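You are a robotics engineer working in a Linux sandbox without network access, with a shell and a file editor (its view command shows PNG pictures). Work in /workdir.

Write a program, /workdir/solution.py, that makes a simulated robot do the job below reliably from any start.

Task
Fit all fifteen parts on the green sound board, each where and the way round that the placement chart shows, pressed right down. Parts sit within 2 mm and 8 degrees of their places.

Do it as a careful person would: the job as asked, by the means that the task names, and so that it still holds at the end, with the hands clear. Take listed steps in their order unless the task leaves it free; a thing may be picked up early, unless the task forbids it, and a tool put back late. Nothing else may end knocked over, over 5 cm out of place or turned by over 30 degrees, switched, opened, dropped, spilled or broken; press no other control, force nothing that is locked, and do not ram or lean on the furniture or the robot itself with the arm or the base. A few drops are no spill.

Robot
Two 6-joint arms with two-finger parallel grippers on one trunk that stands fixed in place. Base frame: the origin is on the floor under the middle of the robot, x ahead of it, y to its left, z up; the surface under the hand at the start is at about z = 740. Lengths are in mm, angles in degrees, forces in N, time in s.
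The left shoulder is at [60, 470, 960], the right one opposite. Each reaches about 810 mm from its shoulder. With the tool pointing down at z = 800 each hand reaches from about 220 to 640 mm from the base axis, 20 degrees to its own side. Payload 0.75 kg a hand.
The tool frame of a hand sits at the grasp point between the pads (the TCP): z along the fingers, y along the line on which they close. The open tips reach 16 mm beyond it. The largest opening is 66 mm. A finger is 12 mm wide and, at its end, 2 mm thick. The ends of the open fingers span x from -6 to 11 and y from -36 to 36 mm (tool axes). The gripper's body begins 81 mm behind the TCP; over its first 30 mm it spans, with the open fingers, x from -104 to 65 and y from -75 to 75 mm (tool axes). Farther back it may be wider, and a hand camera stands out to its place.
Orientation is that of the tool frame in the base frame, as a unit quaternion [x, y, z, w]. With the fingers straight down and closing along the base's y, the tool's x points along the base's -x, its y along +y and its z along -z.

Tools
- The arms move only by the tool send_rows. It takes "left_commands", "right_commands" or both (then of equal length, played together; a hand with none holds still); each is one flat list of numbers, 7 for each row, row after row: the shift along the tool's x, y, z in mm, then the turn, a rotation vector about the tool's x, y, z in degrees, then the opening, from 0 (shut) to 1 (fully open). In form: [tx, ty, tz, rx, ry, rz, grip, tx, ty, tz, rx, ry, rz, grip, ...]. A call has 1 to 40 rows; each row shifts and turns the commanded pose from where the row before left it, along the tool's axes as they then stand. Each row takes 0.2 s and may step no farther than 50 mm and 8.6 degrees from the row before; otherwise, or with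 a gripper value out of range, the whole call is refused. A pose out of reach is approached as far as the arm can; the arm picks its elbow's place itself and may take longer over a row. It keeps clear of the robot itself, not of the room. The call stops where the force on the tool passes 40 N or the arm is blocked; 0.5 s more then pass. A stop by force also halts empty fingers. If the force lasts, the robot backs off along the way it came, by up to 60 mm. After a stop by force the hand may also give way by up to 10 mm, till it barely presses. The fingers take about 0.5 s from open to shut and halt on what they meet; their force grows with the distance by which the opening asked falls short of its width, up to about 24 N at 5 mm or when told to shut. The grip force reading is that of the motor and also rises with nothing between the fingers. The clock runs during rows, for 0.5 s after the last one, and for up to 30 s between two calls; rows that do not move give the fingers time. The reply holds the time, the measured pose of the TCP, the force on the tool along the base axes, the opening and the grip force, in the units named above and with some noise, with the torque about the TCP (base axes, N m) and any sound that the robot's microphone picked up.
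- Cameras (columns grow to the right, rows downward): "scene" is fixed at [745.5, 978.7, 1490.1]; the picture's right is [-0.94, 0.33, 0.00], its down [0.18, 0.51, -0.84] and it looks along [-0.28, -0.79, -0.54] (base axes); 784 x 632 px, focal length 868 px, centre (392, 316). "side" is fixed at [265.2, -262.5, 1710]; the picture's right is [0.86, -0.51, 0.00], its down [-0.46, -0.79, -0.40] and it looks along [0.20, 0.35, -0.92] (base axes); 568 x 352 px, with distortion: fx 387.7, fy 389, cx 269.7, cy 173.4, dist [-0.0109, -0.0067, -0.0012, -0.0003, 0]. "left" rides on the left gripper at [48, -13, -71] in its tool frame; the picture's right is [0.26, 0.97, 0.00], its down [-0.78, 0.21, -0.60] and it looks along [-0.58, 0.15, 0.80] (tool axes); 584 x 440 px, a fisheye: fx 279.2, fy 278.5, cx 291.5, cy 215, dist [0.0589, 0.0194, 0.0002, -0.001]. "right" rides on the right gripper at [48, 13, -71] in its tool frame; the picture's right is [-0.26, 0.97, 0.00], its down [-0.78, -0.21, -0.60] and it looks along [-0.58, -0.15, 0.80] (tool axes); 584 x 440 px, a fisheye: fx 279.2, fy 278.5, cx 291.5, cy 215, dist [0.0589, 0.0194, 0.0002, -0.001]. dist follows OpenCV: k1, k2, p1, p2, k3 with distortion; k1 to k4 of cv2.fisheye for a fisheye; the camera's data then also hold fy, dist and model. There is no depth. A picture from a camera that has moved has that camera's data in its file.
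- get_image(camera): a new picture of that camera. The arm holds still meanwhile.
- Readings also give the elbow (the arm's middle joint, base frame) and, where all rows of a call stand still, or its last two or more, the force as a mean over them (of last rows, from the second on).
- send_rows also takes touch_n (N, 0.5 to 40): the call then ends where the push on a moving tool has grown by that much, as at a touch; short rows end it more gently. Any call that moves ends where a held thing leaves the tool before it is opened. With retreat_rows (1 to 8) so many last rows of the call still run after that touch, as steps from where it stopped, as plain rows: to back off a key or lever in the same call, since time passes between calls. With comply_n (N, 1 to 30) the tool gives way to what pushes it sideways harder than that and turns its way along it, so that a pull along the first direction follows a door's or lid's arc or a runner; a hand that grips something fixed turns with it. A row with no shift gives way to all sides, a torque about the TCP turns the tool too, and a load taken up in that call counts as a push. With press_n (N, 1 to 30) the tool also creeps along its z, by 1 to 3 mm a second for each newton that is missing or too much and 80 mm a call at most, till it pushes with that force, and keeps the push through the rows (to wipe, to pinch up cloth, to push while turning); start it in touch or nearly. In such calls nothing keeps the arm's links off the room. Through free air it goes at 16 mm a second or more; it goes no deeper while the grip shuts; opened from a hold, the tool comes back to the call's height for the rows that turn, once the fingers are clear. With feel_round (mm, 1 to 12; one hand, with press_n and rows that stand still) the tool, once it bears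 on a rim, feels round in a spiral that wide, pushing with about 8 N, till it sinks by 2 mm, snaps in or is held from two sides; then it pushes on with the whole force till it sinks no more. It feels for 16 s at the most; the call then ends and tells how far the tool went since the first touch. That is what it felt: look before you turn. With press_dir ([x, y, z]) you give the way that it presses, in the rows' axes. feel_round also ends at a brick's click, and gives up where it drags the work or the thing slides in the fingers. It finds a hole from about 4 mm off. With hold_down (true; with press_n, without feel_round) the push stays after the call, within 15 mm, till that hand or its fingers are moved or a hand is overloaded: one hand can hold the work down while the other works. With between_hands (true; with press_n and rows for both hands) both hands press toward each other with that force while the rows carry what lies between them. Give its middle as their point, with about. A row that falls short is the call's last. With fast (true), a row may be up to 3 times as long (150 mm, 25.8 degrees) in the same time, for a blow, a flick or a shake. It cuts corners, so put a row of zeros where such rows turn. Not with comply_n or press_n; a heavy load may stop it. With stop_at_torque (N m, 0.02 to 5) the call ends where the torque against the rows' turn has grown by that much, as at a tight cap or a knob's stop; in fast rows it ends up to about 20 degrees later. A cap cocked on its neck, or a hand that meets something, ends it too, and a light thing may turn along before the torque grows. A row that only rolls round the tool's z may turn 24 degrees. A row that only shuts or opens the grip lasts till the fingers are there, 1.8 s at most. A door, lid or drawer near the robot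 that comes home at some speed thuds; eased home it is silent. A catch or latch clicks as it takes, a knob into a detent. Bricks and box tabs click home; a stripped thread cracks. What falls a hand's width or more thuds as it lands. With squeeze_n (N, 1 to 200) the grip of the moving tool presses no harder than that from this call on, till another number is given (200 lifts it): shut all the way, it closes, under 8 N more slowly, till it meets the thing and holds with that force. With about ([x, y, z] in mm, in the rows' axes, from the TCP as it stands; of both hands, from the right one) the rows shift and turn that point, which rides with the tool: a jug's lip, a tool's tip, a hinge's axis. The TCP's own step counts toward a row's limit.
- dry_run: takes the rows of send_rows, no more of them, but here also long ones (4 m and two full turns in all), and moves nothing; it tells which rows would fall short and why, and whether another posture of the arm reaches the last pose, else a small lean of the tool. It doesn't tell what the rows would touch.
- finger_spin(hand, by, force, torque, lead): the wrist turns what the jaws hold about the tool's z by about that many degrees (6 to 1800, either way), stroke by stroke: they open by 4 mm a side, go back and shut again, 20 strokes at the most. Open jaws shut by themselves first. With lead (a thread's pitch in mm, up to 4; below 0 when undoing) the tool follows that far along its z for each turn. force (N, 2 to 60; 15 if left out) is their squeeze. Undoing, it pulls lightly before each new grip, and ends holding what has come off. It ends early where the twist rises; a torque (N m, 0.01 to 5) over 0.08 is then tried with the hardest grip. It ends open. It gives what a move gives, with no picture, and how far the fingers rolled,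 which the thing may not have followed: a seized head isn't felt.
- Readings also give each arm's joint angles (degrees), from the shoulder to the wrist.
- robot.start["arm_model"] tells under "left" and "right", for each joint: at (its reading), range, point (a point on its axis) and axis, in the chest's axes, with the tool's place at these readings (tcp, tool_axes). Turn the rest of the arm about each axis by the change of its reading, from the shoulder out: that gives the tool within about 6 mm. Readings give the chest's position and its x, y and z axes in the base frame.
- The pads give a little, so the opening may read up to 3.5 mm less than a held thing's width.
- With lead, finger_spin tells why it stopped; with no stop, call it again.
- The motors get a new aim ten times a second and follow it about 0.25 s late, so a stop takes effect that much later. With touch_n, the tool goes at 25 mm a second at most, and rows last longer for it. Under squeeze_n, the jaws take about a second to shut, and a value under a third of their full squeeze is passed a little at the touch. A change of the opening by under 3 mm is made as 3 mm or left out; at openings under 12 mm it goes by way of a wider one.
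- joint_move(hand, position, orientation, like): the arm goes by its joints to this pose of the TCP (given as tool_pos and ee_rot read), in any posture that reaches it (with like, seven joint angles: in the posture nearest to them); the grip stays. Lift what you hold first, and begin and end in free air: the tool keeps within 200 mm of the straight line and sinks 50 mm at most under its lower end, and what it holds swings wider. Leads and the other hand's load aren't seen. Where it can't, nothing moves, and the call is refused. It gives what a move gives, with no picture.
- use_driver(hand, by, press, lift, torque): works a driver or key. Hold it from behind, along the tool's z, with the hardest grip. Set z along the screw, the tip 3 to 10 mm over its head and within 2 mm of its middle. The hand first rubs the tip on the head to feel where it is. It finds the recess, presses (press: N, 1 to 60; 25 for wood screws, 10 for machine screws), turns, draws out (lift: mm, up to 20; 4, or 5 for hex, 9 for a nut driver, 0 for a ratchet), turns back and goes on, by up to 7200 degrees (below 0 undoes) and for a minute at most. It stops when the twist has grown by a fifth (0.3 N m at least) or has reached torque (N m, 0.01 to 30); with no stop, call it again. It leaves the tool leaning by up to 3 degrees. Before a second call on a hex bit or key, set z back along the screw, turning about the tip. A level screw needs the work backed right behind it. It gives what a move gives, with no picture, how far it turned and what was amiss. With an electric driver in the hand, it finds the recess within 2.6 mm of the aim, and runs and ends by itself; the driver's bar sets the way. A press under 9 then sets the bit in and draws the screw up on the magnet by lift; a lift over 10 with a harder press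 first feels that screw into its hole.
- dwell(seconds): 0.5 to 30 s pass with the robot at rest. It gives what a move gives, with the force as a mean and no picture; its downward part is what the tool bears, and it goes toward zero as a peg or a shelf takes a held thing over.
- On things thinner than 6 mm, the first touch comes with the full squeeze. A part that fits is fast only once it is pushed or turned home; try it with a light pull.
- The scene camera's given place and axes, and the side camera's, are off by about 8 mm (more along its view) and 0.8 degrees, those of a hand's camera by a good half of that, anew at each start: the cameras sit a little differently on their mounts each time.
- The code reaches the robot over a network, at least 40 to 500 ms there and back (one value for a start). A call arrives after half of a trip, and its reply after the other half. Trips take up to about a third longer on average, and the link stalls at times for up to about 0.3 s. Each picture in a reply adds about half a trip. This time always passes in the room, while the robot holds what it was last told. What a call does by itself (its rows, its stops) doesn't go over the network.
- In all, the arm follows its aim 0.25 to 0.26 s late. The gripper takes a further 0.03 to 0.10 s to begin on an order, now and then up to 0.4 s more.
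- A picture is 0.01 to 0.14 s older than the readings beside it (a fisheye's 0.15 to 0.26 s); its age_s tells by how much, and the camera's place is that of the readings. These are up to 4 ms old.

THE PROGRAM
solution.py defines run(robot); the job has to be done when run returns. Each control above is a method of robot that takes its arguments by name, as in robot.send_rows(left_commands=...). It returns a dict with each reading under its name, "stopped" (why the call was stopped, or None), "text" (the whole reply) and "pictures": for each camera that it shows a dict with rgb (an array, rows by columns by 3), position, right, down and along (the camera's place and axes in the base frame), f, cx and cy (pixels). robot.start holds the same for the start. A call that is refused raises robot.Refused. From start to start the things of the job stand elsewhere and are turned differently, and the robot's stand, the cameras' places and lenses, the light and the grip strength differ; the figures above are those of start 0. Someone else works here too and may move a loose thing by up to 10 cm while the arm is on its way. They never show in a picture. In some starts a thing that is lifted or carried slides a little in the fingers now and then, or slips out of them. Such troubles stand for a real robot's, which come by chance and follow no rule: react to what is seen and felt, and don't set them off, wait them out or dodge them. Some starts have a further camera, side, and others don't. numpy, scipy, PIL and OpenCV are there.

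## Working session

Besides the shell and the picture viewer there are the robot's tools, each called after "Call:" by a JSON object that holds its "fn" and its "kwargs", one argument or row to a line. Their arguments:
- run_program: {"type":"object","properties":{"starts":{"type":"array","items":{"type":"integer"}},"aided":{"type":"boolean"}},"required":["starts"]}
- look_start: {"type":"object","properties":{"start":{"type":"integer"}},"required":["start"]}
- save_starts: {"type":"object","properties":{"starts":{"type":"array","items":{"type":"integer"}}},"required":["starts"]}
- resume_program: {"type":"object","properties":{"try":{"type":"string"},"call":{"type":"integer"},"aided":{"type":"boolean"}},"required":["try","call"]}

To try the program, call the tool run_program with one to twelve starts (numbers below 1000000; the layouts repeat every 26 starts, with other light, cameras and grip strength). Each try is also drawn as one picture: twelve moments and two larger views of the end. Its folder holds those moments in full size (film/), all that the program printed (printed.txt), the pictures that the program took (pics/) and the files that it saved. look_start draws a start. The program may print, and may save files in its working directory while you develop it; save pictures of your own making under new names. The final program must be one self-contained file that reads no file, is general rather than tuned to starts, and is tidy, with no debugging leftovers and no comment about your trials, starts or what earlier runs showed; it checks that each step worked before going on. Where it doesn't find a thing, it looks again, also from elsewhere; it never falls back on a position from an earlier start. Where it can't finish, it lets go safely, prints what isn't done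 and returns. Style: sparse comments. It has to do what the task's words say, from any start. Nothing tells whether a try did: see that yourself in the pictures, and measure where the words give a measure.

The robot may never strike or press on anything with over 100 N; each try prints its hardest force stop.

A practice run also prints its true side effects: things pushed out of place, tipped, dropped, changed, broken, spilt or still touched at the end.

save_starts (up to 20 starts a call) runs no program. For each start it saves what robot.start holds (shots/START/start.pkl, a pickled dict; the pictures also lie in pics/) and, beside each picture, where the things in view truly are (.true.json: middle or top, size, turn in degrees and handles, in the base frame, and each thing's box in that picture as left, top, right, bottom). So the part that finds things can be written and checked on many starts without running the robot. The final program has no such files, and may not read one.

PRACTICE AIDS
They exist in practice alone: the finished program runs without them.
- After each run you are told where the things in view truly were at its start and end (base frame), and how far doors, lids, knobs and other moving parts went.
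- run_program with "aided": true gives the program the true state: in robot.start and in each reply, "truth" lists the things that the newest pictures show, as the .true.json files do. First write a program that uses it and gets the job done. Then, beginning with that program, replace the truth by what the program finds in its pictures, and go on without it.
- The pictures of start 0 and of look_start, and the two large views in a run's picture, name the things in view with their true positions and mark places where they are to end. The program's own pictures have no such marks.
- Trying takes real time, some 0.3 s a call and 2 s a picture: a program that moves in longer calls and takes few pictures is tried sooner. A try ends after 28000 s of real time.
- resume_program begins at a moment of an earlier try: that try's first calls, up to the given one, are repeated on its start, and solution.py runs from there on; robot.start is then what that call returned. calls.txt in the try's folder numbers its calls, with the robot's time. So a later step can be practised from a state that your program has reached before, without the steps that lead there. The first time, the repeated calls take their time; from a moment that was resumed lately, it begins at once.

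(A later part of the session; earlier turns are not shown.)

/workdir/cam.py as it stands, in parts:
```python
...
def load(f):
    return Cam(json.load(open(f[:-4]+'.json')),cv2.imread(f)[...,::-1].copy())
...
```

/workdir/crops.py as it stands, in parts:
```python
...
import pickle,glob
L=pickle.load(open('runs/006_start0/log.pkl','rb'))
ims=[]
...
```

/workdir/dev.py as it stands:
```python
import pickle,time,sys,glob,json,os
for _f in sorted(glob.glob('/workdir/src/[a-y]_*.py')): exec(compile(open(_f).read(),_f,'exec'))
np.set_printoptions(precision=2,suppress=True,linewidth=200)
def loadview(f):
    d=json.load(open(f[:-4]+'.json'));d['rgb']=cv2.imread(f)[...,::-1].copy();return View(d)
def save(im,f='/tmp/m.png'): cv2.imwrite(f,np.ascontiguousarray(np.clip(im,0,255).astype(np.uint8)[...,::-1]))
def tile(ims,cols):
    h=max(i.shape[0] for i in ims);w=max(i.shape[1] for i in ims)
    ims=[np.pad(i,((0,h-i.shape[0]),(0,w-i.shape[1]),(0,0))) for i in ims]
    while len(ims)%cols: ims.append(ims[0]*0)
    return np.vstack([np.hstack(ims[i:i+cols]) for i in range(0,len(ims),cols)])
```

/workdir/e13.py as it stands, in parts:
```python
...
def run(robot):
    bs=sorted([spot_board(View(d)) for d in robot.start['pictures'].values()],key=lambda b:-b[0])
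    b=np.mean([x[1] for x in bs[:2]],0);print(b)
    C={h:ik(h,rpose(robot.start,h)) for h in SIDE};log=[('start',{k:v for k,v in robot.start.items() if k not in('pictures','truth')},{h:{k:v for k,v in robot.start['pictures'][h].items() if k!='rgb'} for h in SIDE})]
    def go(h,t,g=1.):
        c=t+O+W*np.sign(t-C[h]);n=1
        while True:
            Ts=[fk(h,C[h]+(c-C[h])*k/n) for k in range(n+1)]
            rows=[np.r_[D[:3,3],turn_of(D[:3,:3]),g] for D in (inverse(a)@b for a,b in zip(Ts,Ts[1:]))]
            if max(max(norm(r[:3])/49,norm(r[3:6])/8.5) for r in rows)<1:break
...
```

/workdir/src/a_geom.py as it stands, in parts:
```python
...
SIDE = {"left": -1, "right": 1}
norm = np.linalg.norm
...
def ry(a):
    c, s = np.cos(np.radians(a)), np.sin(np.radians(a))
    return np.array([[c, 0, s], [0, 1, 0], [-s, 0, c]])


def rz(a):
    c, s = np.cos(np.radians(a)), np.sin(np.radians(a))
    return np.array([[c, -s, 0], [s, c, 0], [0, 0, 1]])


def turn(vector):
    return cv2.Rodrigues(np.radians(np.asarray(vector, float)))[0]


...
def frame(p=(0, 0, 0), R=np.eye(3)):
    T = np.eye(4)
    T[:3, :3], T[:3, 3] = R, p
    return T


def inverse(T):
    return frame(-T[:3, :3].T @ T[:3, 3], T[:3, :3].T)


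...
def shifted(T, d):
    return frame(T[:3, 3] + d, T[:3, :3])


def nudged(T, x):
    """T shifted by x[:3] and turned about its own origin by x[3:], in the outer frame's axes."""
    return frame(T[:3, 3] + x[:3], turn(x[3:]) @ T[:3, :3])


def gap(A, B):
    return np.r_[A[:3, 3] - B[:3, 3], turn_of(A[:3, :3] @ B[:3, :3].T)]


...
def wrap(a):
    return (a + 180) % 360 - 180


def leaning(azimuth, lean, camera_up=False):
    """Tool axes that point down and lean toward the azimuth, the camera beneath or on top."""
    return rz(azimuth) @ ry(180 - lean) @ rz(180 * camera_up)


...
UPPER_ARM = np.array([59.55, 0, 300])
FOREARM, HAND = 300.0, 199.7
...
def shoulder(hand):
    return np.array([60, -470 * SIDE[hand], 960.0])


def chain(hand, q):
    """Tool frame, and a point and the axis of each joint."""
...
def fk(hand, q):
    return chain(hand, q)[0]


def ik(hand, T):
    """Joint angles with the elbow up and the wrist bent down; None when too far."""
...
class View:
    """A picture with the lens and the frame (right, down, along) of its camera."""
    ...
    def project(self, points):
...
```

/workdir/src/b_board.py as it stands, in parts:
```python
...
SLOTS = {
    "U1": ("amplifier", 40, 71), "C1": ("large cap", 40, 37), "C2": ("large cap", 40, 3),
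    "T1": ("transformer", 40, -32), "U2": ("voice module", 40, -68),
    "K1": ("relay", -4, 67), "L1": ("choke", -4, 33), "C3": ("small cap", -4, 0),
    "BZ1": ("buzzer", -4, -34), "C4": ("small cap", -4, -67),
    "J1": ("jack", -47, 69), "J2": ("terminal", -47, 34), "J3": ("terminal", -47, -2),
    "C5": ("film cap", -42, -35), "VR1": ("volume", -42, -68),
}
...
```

```bash
cd /workdir
cat > src/c_calib.py <<'E'


# ---------------------------------------------------------------- where an arm truly is

def nominal_mount(hand):
    s = SIDE[hand]
    u, _, v = np.linalg.svd(np.array([[-s * .2562, .9666, 0], [-.7757, -s * .2056, -.5967],
                                      [-.5767, -s * .1528, .8025]]).T)
    return frame([48, 13 * s, -71], u @ v)


class Calibration:
    """Errors of an arm's base, joint zeros and camera mount, fitted to sightings of the board."""

    SPREAD = np.array([15, 15, 3, .5, .5, 3] + [.1, 1, 1, 3, 3, 3] + [4, 4, 4, .3, .3, .3])

    def __init__(self, hand):
        self.hand, self.sightings = hand, []
        self.set(np.zeros(18))

    def set(self, x):
        self.x, self.zeros = x, x[6:12]
        at = frame(shoulder(self.hand))
        self.base = nudged(at, x[:6]) @ inverse(at)
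        self.mount = nudged(nominal_mount(self.hand), x[12:])

    def tool(self, q):
        return self.base @ fk(self.hand, q + self.zeros)

    def joints(self, T):
        q = ik(self.hand, inverse(self.base) @ T)
        if q is not None:
            return wrap(q - self.zeros)

    def polish(self, q0, T):
        """Joint angles near the coarse readings q0 that give the finer pose reading T."""
        q = q0.copy()
        for _ in range(2):
            F, points, axes = chain(self.hand, q)
            J = np.vstack([np.radians(np.cross(axes, F[:3, 3] - points)).T / .1, axes.T / .05, np.eye(6) / .2])
            q = q + np.linalg.lstsq(J, np.r_[gap(T, F) / np.repeat([.1, .05], 3), (q0 - q) / .2], rcond=None)[0]
        return q

    def misses(self, board):
        return np.array([gap(self.tool(q) @ self.mount @ inverse(seen), board) for q, seen in self.sightings])

    def fit(self, board):
        def misfit(x):
            self.set(x)
            return np.r_[(self.misses(board) / np.repeat([.25, .07], 3)).ravel(), x / self.SPREAD]
        while True:
            self.set(least_squares(misfit, self.x, method="lm", x_scale=self.SPREAD, xtol=1e-4, ftol=1e-5).x)
            off = norm(self.misses(board) / np.repeat([1, .3], 3), axis=1)
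            if off.max() < 1.5 or len(off) < 4:
                return
            self.sightings.pop(off.argmax())
E
cat > /tmp/a.py <<'E'
exec(open('/workdir/dev.py').read())
D=pickle.load(open('cal.pkl','rb'));B=frame([522,-20,754.]);rng=np.random.default_rng(0);out={}
for s in D:
    st,res,mv=D[s];S=st[1]
    for h in SIDE:
        bias=st[2][h]['position']-(frame(S[h+'_tool_pos'],Rotation.from_quat(S[h+'_ee_rot']).as_matrix())@nominal_mount(h))[:3,3]
        C=Calibration(h)
        A=[(C.polish(np.array(r['mv'][4][h+'_joint angles'])[[0,1,3,4,5,6]],shifted(r['T'],-bias)@inverse(nominal_mount(h))),r['Tb']) for r in res if r['h']==h]
        C.sightings=list(A);t=time.time();C.fit(B);out[s,h]=(C.x,bias)
        print(s,h,len(A),len(C.sightings),C.misses(B).std(0),C.x,round(time.time()-t,1))
        A=C.sightings;e=[]
        for k in range(4):
            n=len(A);idx=[int(i) for i in (np.arange(6)+rng.uniform(0,1,6))*n/6]
            C2=Calibration(h);C2.sightings=[A[i] for i in idx];C2.fit(B);C2.sightings=A
            far=[]
            for p,az,l in (([330,-380*SIDE[h],760],0,50),([350,0,760],60*SIDE[h],0),([600,-330*SIDE[h],760],0,30),([300,-200*SIDE[h],760],90*SIDE[h],50)):
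                q=C.joints(frame(p,leaning(az,l)));far.append(gap(C.tool(q),C2.tool(q)))
            e.append(np.r_[np.sqrt((C2.misses(B)**2).mean(0)),np.abs(far).max(0)])
        print('      6 views: rms',np.mean(e,0)[:6],'far max',np.mean(e,0)[6:])
pickle.dump(out,open('calx.pkl','wb'))
E
time python /tmp/a.py
```

```text
0 left 28 28 [0.23 0.25 0.27 0.07 0.09 0.05] [ 5.53  3.24  0.18 -0.36  0.32  0.6  -0.   -0.06 -0.31  2.12  2.1   2.98 -0.94  2.24 -3.25 -0.09 -0.28 -0.04] 0.6
      6 views: rms [0.34 0.32 0.34 0.08 0.12 0.06] far max [1.18 0.73 0.76 0.14 0.21 0.1 ]
0 right 24 21 [0.31 0.32 0.27 0.06 0.08 0.08] [-12.41  -2.65   3.13  -0.07   0.46  -1.1   -0.     0.17  -0.77   2.9   -2.52  -1.32   5.49  -2.47  -6.23  -0.06  -0.4    0.01] 2.0
      6 views: rms [0.39 0.46 0.28 0.07 0.09 0.1 ] far max [0.65 1.08 0.68 0.16 0.16 0.1 ]
2 left 28 26 [0.21 0.27 0.16 0.07 0.07 0.07] [ 1.16 -4.4   2.6   0.29 -0.02 -1.    0.    0.12  0.12 -4.    0.78  1.28 -0.2   1.55 -2.81 -0.38  0.34 -0.02] 1.7
      6 views: rms [0.26 0.31 0.18 0.1  0.09 0.08] far max [0.83 0.69 0.39 0.12 0.12 0.05]
2 right 28 27 [0.26 0.44 0.33 0.09 0.07 0.09] [-14.25   0.35   1.38  -0.75  -0.1    1.1    0.     0.03   0.16  -2.77  -5.11   2.58   1.47   0.45  -3.92   0.14  -0.25   0.03] 1.3
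      6 views: rms [0.28 0.61 0.41 0.11 0.11 0.11] far max [1.05 0.85 1.04 0.15 0.11 0.07]
13 left 28 28 [0.18 0.2  0.2  0.05 0.05 0.04] [-7.08 -1.92 -0.83  0.04  0.28 -0.4   0.   -0.23 -0.22 -1.66 -1.51  1.98 -4.9  -0.46  5.47  0.18 -0.37 -0.01] 0.7
      6 views: rms [0.22 0.26 0.2  0.06 0.06 0.05] far max [0.66 0.39 0.35 0.07 0.1  0.03]
13 right 28 28 [0.17 0.16 0.23 0.07 0.06 0.04] [ 3.13 -0.38  0.11  0.04 -0.22  0.14  0.    0.24  0.04 -0.33  0.67 -2.46 -2.07 -1.07 -4.17 -0.01  0.05 -0.02] 0.7
      6 views: rms [0.17 0.19 0.27 0.08 0.08 0.05] far max [0.57 0.61 0.58 0.1  0.08 0.02]
21 left 27 27 [0.17 0.14 0.18 0.07 0.09 0.03] [-6.82  0.41 -0.27 -0.06  0.21  0.3  -0.    0.13 -0.77  0.63 -0.67  1.86  1.   -2.16 -2.63 -0.03 -0.05 -0.01] 0.7
      6 views: rms [0.2  0.18 0.19 0.08 0.11 0.04] far max [0.48 0.29 0.34 0.08 0.08 0.05]
21 right 26 26 [0.18 0.16 0.24 0.07 0.08 0.04] [ 0.63  1.13  0.82  0.04 -0.54  0.41  0.    0.63  0.15 -1.54 -0.15  1.98 -2.37  0.62 -0.85 -0.02 -0.    0.01] 0.6
      6 views: rms [0.18 0.18 0.27 0.08 0.09 0.05] far max [0.16 0.47 0.54 0.09 0.07 0.03]
real	0m15.450s
user	0m15.266s
sys	0m0.249s
```

```bash
cd /workdir && cat > /tmp/a.py <<'E'
exec(open('/workdir/dev.py').read())
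D=pickle.load(open('cal.pkl','rb'));B=frame([522,-20,754.])
def gen(h,q,x):
    s=SIDE[h];x=x.reshape(-1,6);E=[frame(v[:3],turn(v[3:])) for v in x]
    T=frame(shoulder(h))@E[0]@frame(R=rz(s*q[0]))@E[1]@frame(R=ry(q[1]))@frame(UPPER_ARM)@E[2]@frame(R=ry(q[2]))@frame([0,0,200])@E[3]@frame(R=rz(s*q[3]))@frame([0,0,100])@E[4]@frame(R=ry(q[4]))@frame([0,0,70])@E[5]@frame(R=rz(s*q[5]))@frame([0,0,HAND-70])
    return T@nudged(nominal_mount(h),x[6])
for s,h in ((0,'right'),(2,'right'),(2,'left'),(0,'left'),(13,'left')):
    st,res,mv=D[s];S=st[1]
    bias=st[2][h]['position']-(frame(S[h+'_tool_pos'],Rotation.from_quat(S[h+'_ee_rot']).as_matrix())@nominal_mount(h))[:3,3]
    C=Calibration(h)
    C.sightings=[(C.polish(np.array(r['mv'][4][h+'_joint angles'])[[0,1,3,4,5,6]],shifted(r['T'],-bias)@inverse(nominal_mount(h))),r['Tb']) for r in res if r['h']==h]
    C.fit(B);A=C.sightings;print(s,h,C.misses(B).std(0))
    for tag,tr,ro in (('rot',.05,1.),('all',1.5,1.),('tr',3,.03)):
        sig=np.tile([tr]*3+[ro]*3,(7,1));sig[6]=[4,4,4,.3,.3,.3]
        for i,j in ((0,5),(1,4),(2,4),(3,5),(4,4),(5,5)):sig[i,j]=3
        sig=sig.ravel()
        f=lambda x:np.array([gap(gen(h,q,x)@inverse(t),B) for q,t in A])
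        r=least_squares(lambda x:np.r_[(f(x)/np.repeat([.15,.05],3)).ravel(),x/sig],np.zeros(42),method='lm',x_scale=sig,xtol=1e-4)
        print('  ',tag,f(r.x).std(0),round(r.cost))
        if tag=='rot':print(r.x.reshape(-1,6)[:,3:].T)
E
time python /tmp/a.py
```

```text
0 right [0.31 0.32 0.27 0.06 0.08 0.08]
   rot [0.62 0.77 0.69 0.09 0.09 0.09] 1094
[[-0.47  0.28  0.26  0.42  0.19 -0.18 -0.06]
 [ 0.33 -0.36  0.   -0.18  0.73 -3.44 -0.43]
 [-0.27 -0.03  0.08  2.35  0.26 -1.04  0.01]]
   all [0.24 0.25 0.16 0.06 0.07 0.05] 133
   tr [0.27 0.23 0.16 0.06 0.08 0.07] 156
2 right [0.26 0.44 0.33 0.09 0.07 0.09]
   rot [0.58 0.95 0.51 0.18 0.12 0.18] 1626
[[-1.31 -0.06  0.32  0.54 -0.09 -0.03  0.07]
 [-0.13 -0.87  1.74 -0.9  -3.26 -1.9  -0.28]
 [ 1.95  0.22  0.32 -2.69 -0.3   3.36  0.03]]
   all [0.21 0.25 0.25 0.09 0.08 0.07] 260
   tr [0.23 0.3  0.35 0.1  0.07 0.09] 353
2 left [0.21 0.27 0.16 0.07 0.07 0.07]
   rot [0.26 0.31 0.26 0.08 0.08 0.05] 263
[[ 0.22  0.24 -0.14 -0.12 -0.05  0.15 -0.37]
 [-0.12 -0.01 -0.5   0.8  -0.65  1.45  0.35]
 [-1.12 -0.12 -0.08  3.63  0.4  -1.37 -0.02]]
   all [0.14 0.2  0.12 0.08 0.07 0.05] 121
   tr [0.15 0.2  0.15 0.08 0.08 0.05] 136
0 left [0.23 0.25 0.27 0.07 0.09 0.05]
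   rot [0.26 0.29 0.29 0.1  0.08 0.05] 279
[[-0.38 -0.08  0.11  0.35 -0.05  0.29 -0.13]
 [ 0.23  0.05 -0.54  0.18  1.59  0.54 -0.28]
 [ 1.1   0.12  0.12 -1.77 -0.2  -2.83 -0.04]]
   all [0.18 0.19 0.25 0.06 0.07 0.04] 147
   tr [0.22 0.19 0.25 0.06 0.08 0.04] 192
13 left [0.18 0.2  0.2  0.05 0.05 0.04]
   rot [0.33 0.34 0.26 0.11 0.09 0.05] 390
[[ 0.14  0.13 -0.17 -0.16  0.07 -0.06  0.24]
 [ 0.24 -0.15 -0.   -0.27  0.02 -1.59 -0.38]
 [-1.   -0.11  0.1   1.37  0.15 -2.34 -0.01]]
   all [0.15 0.09 0.13 0.05 0.05 0.04] 77
   tr [0.15 0.1  0.14 0.05 0.06 0.04] 83
real	1m16.935s
user	1m16.756s
sys	0m0.290s
```

```bash
cd /workdir && cat >> dev.py <<'E'
def truths(s):
    th={}
    for f in sorted(glob.glob(f'/workdir/shots/{s}/pics/*.true.json')):
        for t in json.load(open(f))['things']: th[(t['name'],tuple(t['centre']))]=t
    return list(th.values())
def calview(s,h,d):
    x,bias=pickle.load(open('/workdir/calx.pkl','rb'))[s,h];C=Calibration(h);C.set(x);v=View(d)
    q=ik(h,shifted(v.T,-bias)@inverse(nominal_mount(h)))
    if q is None:return None
    return v.at(C.tool(q)@C.mount)
def zoom(v,p,r=24,n=260,up=Z):
    d=np.array(p,float)-v.T[:3,3];d/=norm(d);a=np.cross(d,up);a/=norm(a);b=np.cross(d,a)
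    g=np.linspace(-r,r,n);P=np.array(p)+g[None,:,None]*a+g[:,None,None]*b
    uv=v.project(P).astype(np.float32);return cv2.remap(v.rgb,uv[...,0],uv[...,1],cv2.INTER_CUBIC)
E
cat > /tmp/a.py <<'E'
exec(open('/workdir/dev.py').read())
L=pickle.load(open('runs/006_start0/log.pkl','rb'));th=truths(0);ims=[]
for tag,r,im in L:
    for h,d in im['pictures'].items():
        if h not in SIDE or tag in('grip','board'):continue
        v=calview(0,h,d)
        if v is None:continue
        ts=[t for t in th if tag.startswith(t['name'])]
        t=min(ts,key=lambda t:norm(np.array(t['centre'])-v.T[:3,3]))
        z=zoom(v,t['centre']);z=(255*(z/255)**.7).astype(np.uint8);cv2.putText(z,'%s %d'%(tag[:9],norm(np.array(t['centre'])-v.T[:3,3])),(3,14),0,.5,(255,255,0),1);ims.append(z)
print(len(ims));save(tile(ims[:30],6));save(tile(ims[30:],6),'/tmp/m2.png') if len(ims)>30 else 0
E
python /tmp/a.py
```

```text
39
```

View /tmp/m.png

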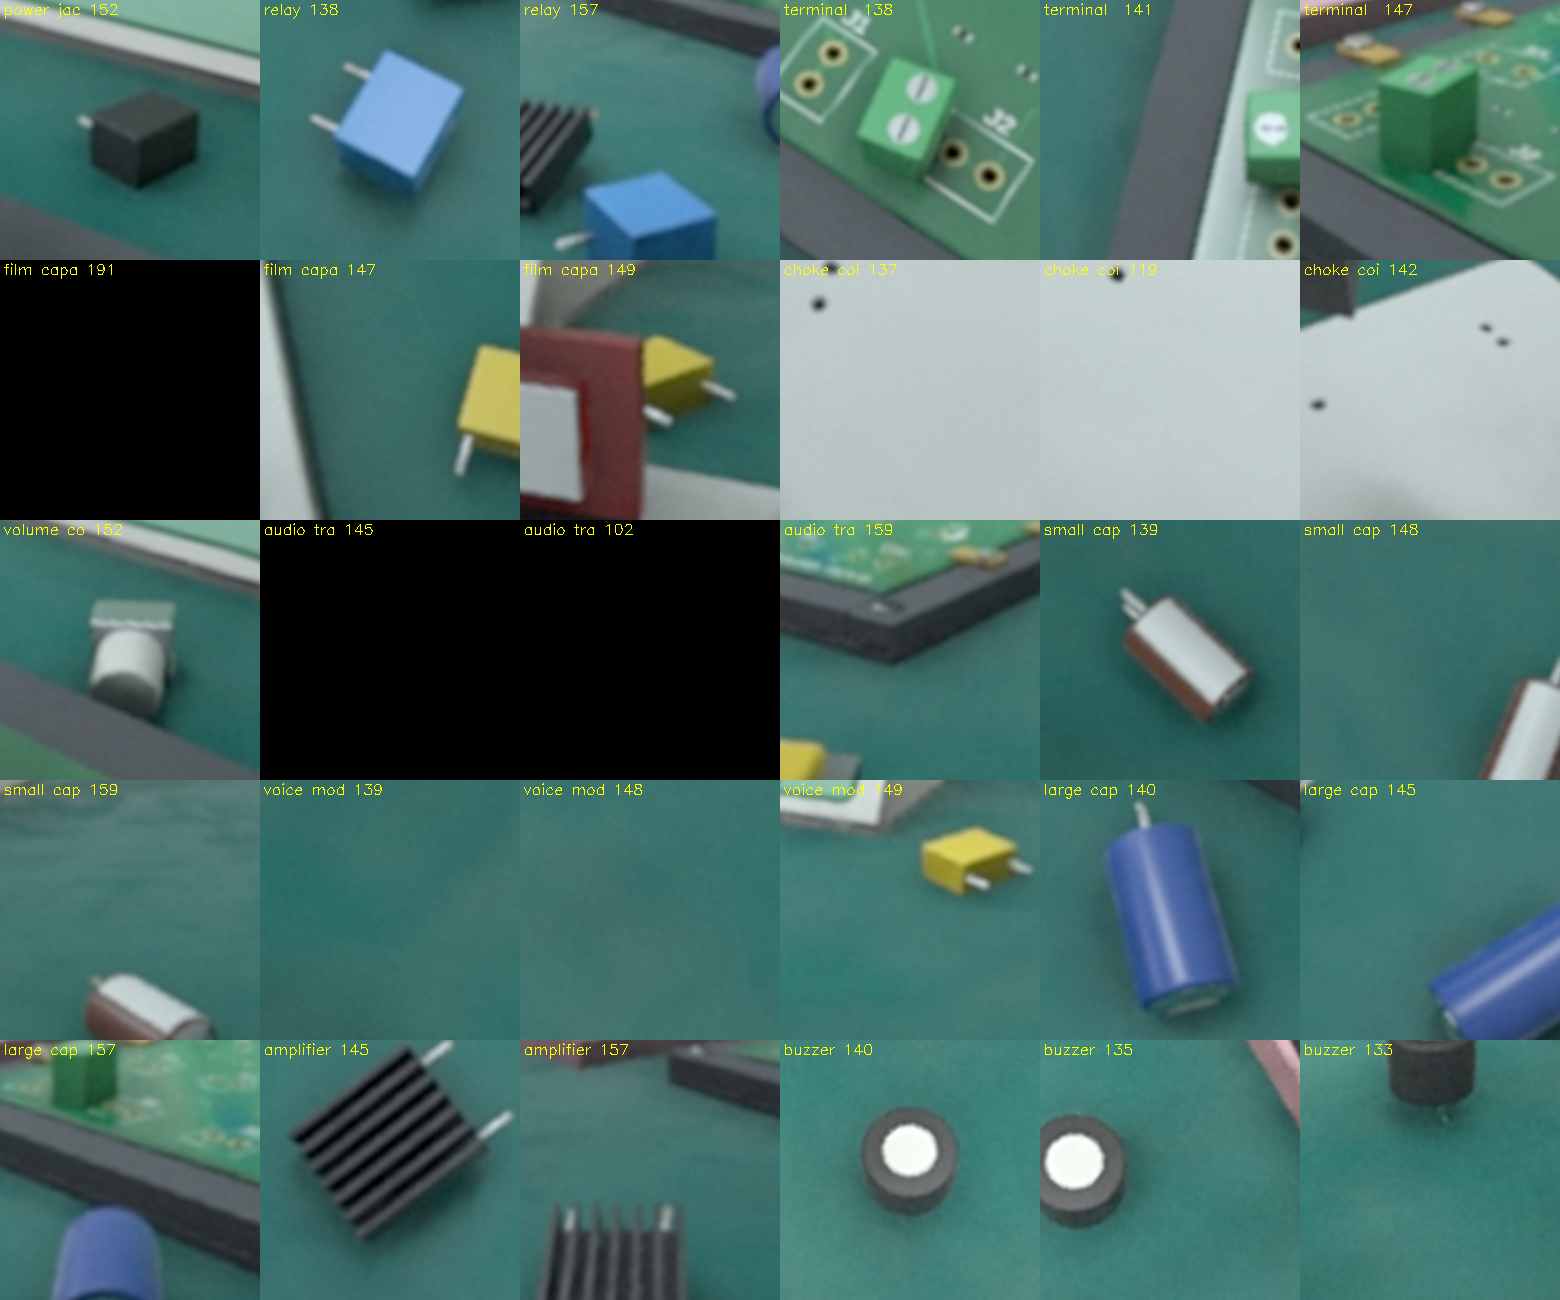

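```bash
cd /workdir && cat >> dev.py <<'E'
BOARDS={s:(522,-20) for s in range(26)}
for _s in (1,4,6,7,11,17,19,20,24):BOARDS[_s]=(522,-120)
BOARDS.update({5:(572,-70),9:(572,-120),14:(572,-20),22:(522,-220)})
KIND={'amplifier module':'amplifier','audio transformer':'transformer','buzzer':'buzzer','choke coil':'choke','film capacitor':'film cap','large capacitor':'large cap','power jack':'jack','relay':'relay','small capacitor':'small cap','terminal block':'terminal','voice module':'voice module','volume control':'volume'}
E
cat > /tmp/a.py <<'E'
exec(open('/workdir/dev.py').read())
nom={'amplifier':(747,105),'transformer':(749,90),'buzzer':(749,0),'choke':(747,90),'film cap':(744,90),'large cap':(749,90),'jack':(745,90),'relay':(748,90),'small cap':(746,90),'terminal':(746,90),'voice module':(762,0),'volume':(747,94)}
for s in range(26):
    b=BOARDS[s];o=[];n=0
    T=[t for t in truths(s) if t['name'] in KIND]
    for t in T:
        k=KIND[t['name']];c=t['centre'];z,tl=nom[k];f=''
        if abs(c[2]-z)>1 or abs(t['tilt']-tl)>3:f+=' z%d t%d'%(c[2],t['tilt'])
        d=max(abs(c[0]-b[0])-76,abs(c[1]-b[1])-104)
        if d<18:f+=' H%d'%d
        dm=min(norm(np.subtract(c,u['centre'])) for u in T if u is not t)
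        if dm<36:f+=' n%d'%dm
        if c[0]-b[0]>125 or c[0]<280 or c[1]<-500:f+=' @'
        if f:o.append('%s(%d,%d)%s'%(k[:5],c[0],c[1],f))
    print(s,len(T),b,'; '.join(o))
E
python /tmp/a.py
```

```text
0 15 (522, -20) termi(473,27) z758 t0 H-27; film (650,-228) @
1 15 (522, -120) volum(615,-26) H17; small(431,-131) H15
2 15 (522, -20) buzze(429,-76) z748 t90 H17
3 15 (522, -20) buzze(427,-39) z748 t90; relay(609,91) H11; termi(670,217) @; film (479,-86) z758 t0 H-33; small(611,-20) H13
4 15 (522, -120) jack(438,-81) z750 t119 H8; film (524,-240) H16; small(429,-19) H17
5 15 (572, -70) 
6 15 (522, -120) small(435,-111) H11
7 15 (522, -120) jack(654,-258) @; termi(537,-4) z749 t109 H12; film (649,-66) @
8 15 (522, -20) termi(583,192) z757 t0; termi(701,232) @
9 15 (572, -120) jack(727,-270) @; volum(578,0) H16; small(587,-240) H16
10 15 (522, -20) termi(644,223) z749 t109; termi(658,-118) @; trans(671,-307) @
11 15 (522, -120) jack(491,0) H16; small(435,-52) H11; ampli(429,-165) H17
12 15 (522, -20) small(432,56) H14
13 15 (522, -20) jack(442,-236) z749 t116; termi(537,130) z756 t0; large(468,69) z765 t0 H-15
14 15 (572, -20) relay(599,99) H15
15 15 (522, -20) buzze(654,264) @; termi(448,92) z750 t113 H8; trans(652,100) @
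16 15 (522, -20) film (471,-74) z758 t0 H-25; trans(603,-137) H13; small(707,-282) @
17 15 (522, -120) buzze(562,-142) z756 t0 H-36; choke(610,-105) H12; small(649,161) @; small(429,-66) H17; large(587,-239) H15
18 15 (522, -20) film (587,-139) H15; choke(706,-225) @; volum(262,157) @; small(472,-135) H11; large(614,-57) H16
19 15 (522, -120) buzze(458,-1) z748 t90 H15
20 15 (522, -120) choke(531,-241) H17; small(651,-81) @; large(658,-183) @
21 15 (522, -20) buzze(616,255) z749 t90; trans(274,-69) @
22 15 (522, -220) jack(666,-527) @; film (539,-514) @; choke(613,-209) H15; trans(616,-541) @; large(476,-336) H12; ampli(347,-523) @
23 15 (522, -20) buzze(609,-75) H11; film (541,-166) z758 t0; trans(648,-147) @; small(663,146) @
24 15 (522, -120) buzze(533,0) H16
25 15 (522, -20) jack(677,-217) @; film (456,-236) z758 t0; small(585,66) z760 t0 H-13
```

```bash
cd /workdir && ls
```

```text
an5.py
an5b.py
ba.pkl
ba.py
base.py
board0.py
cal.pkl
cal1.py
calx.pkl
cam.py
crops.py
dev.py
e1.py
e10.py
e11.py
e12.py
e13.py
e2.py
e3.py
e4.py
e5.py
e6.py
e7.py
e8.py
e9.py
kin0.py
mont.py
mot0.py
pics
runs
sheet.py
shots
show_truth.py
solution.py
src
start0
t1.py
tab.py
```

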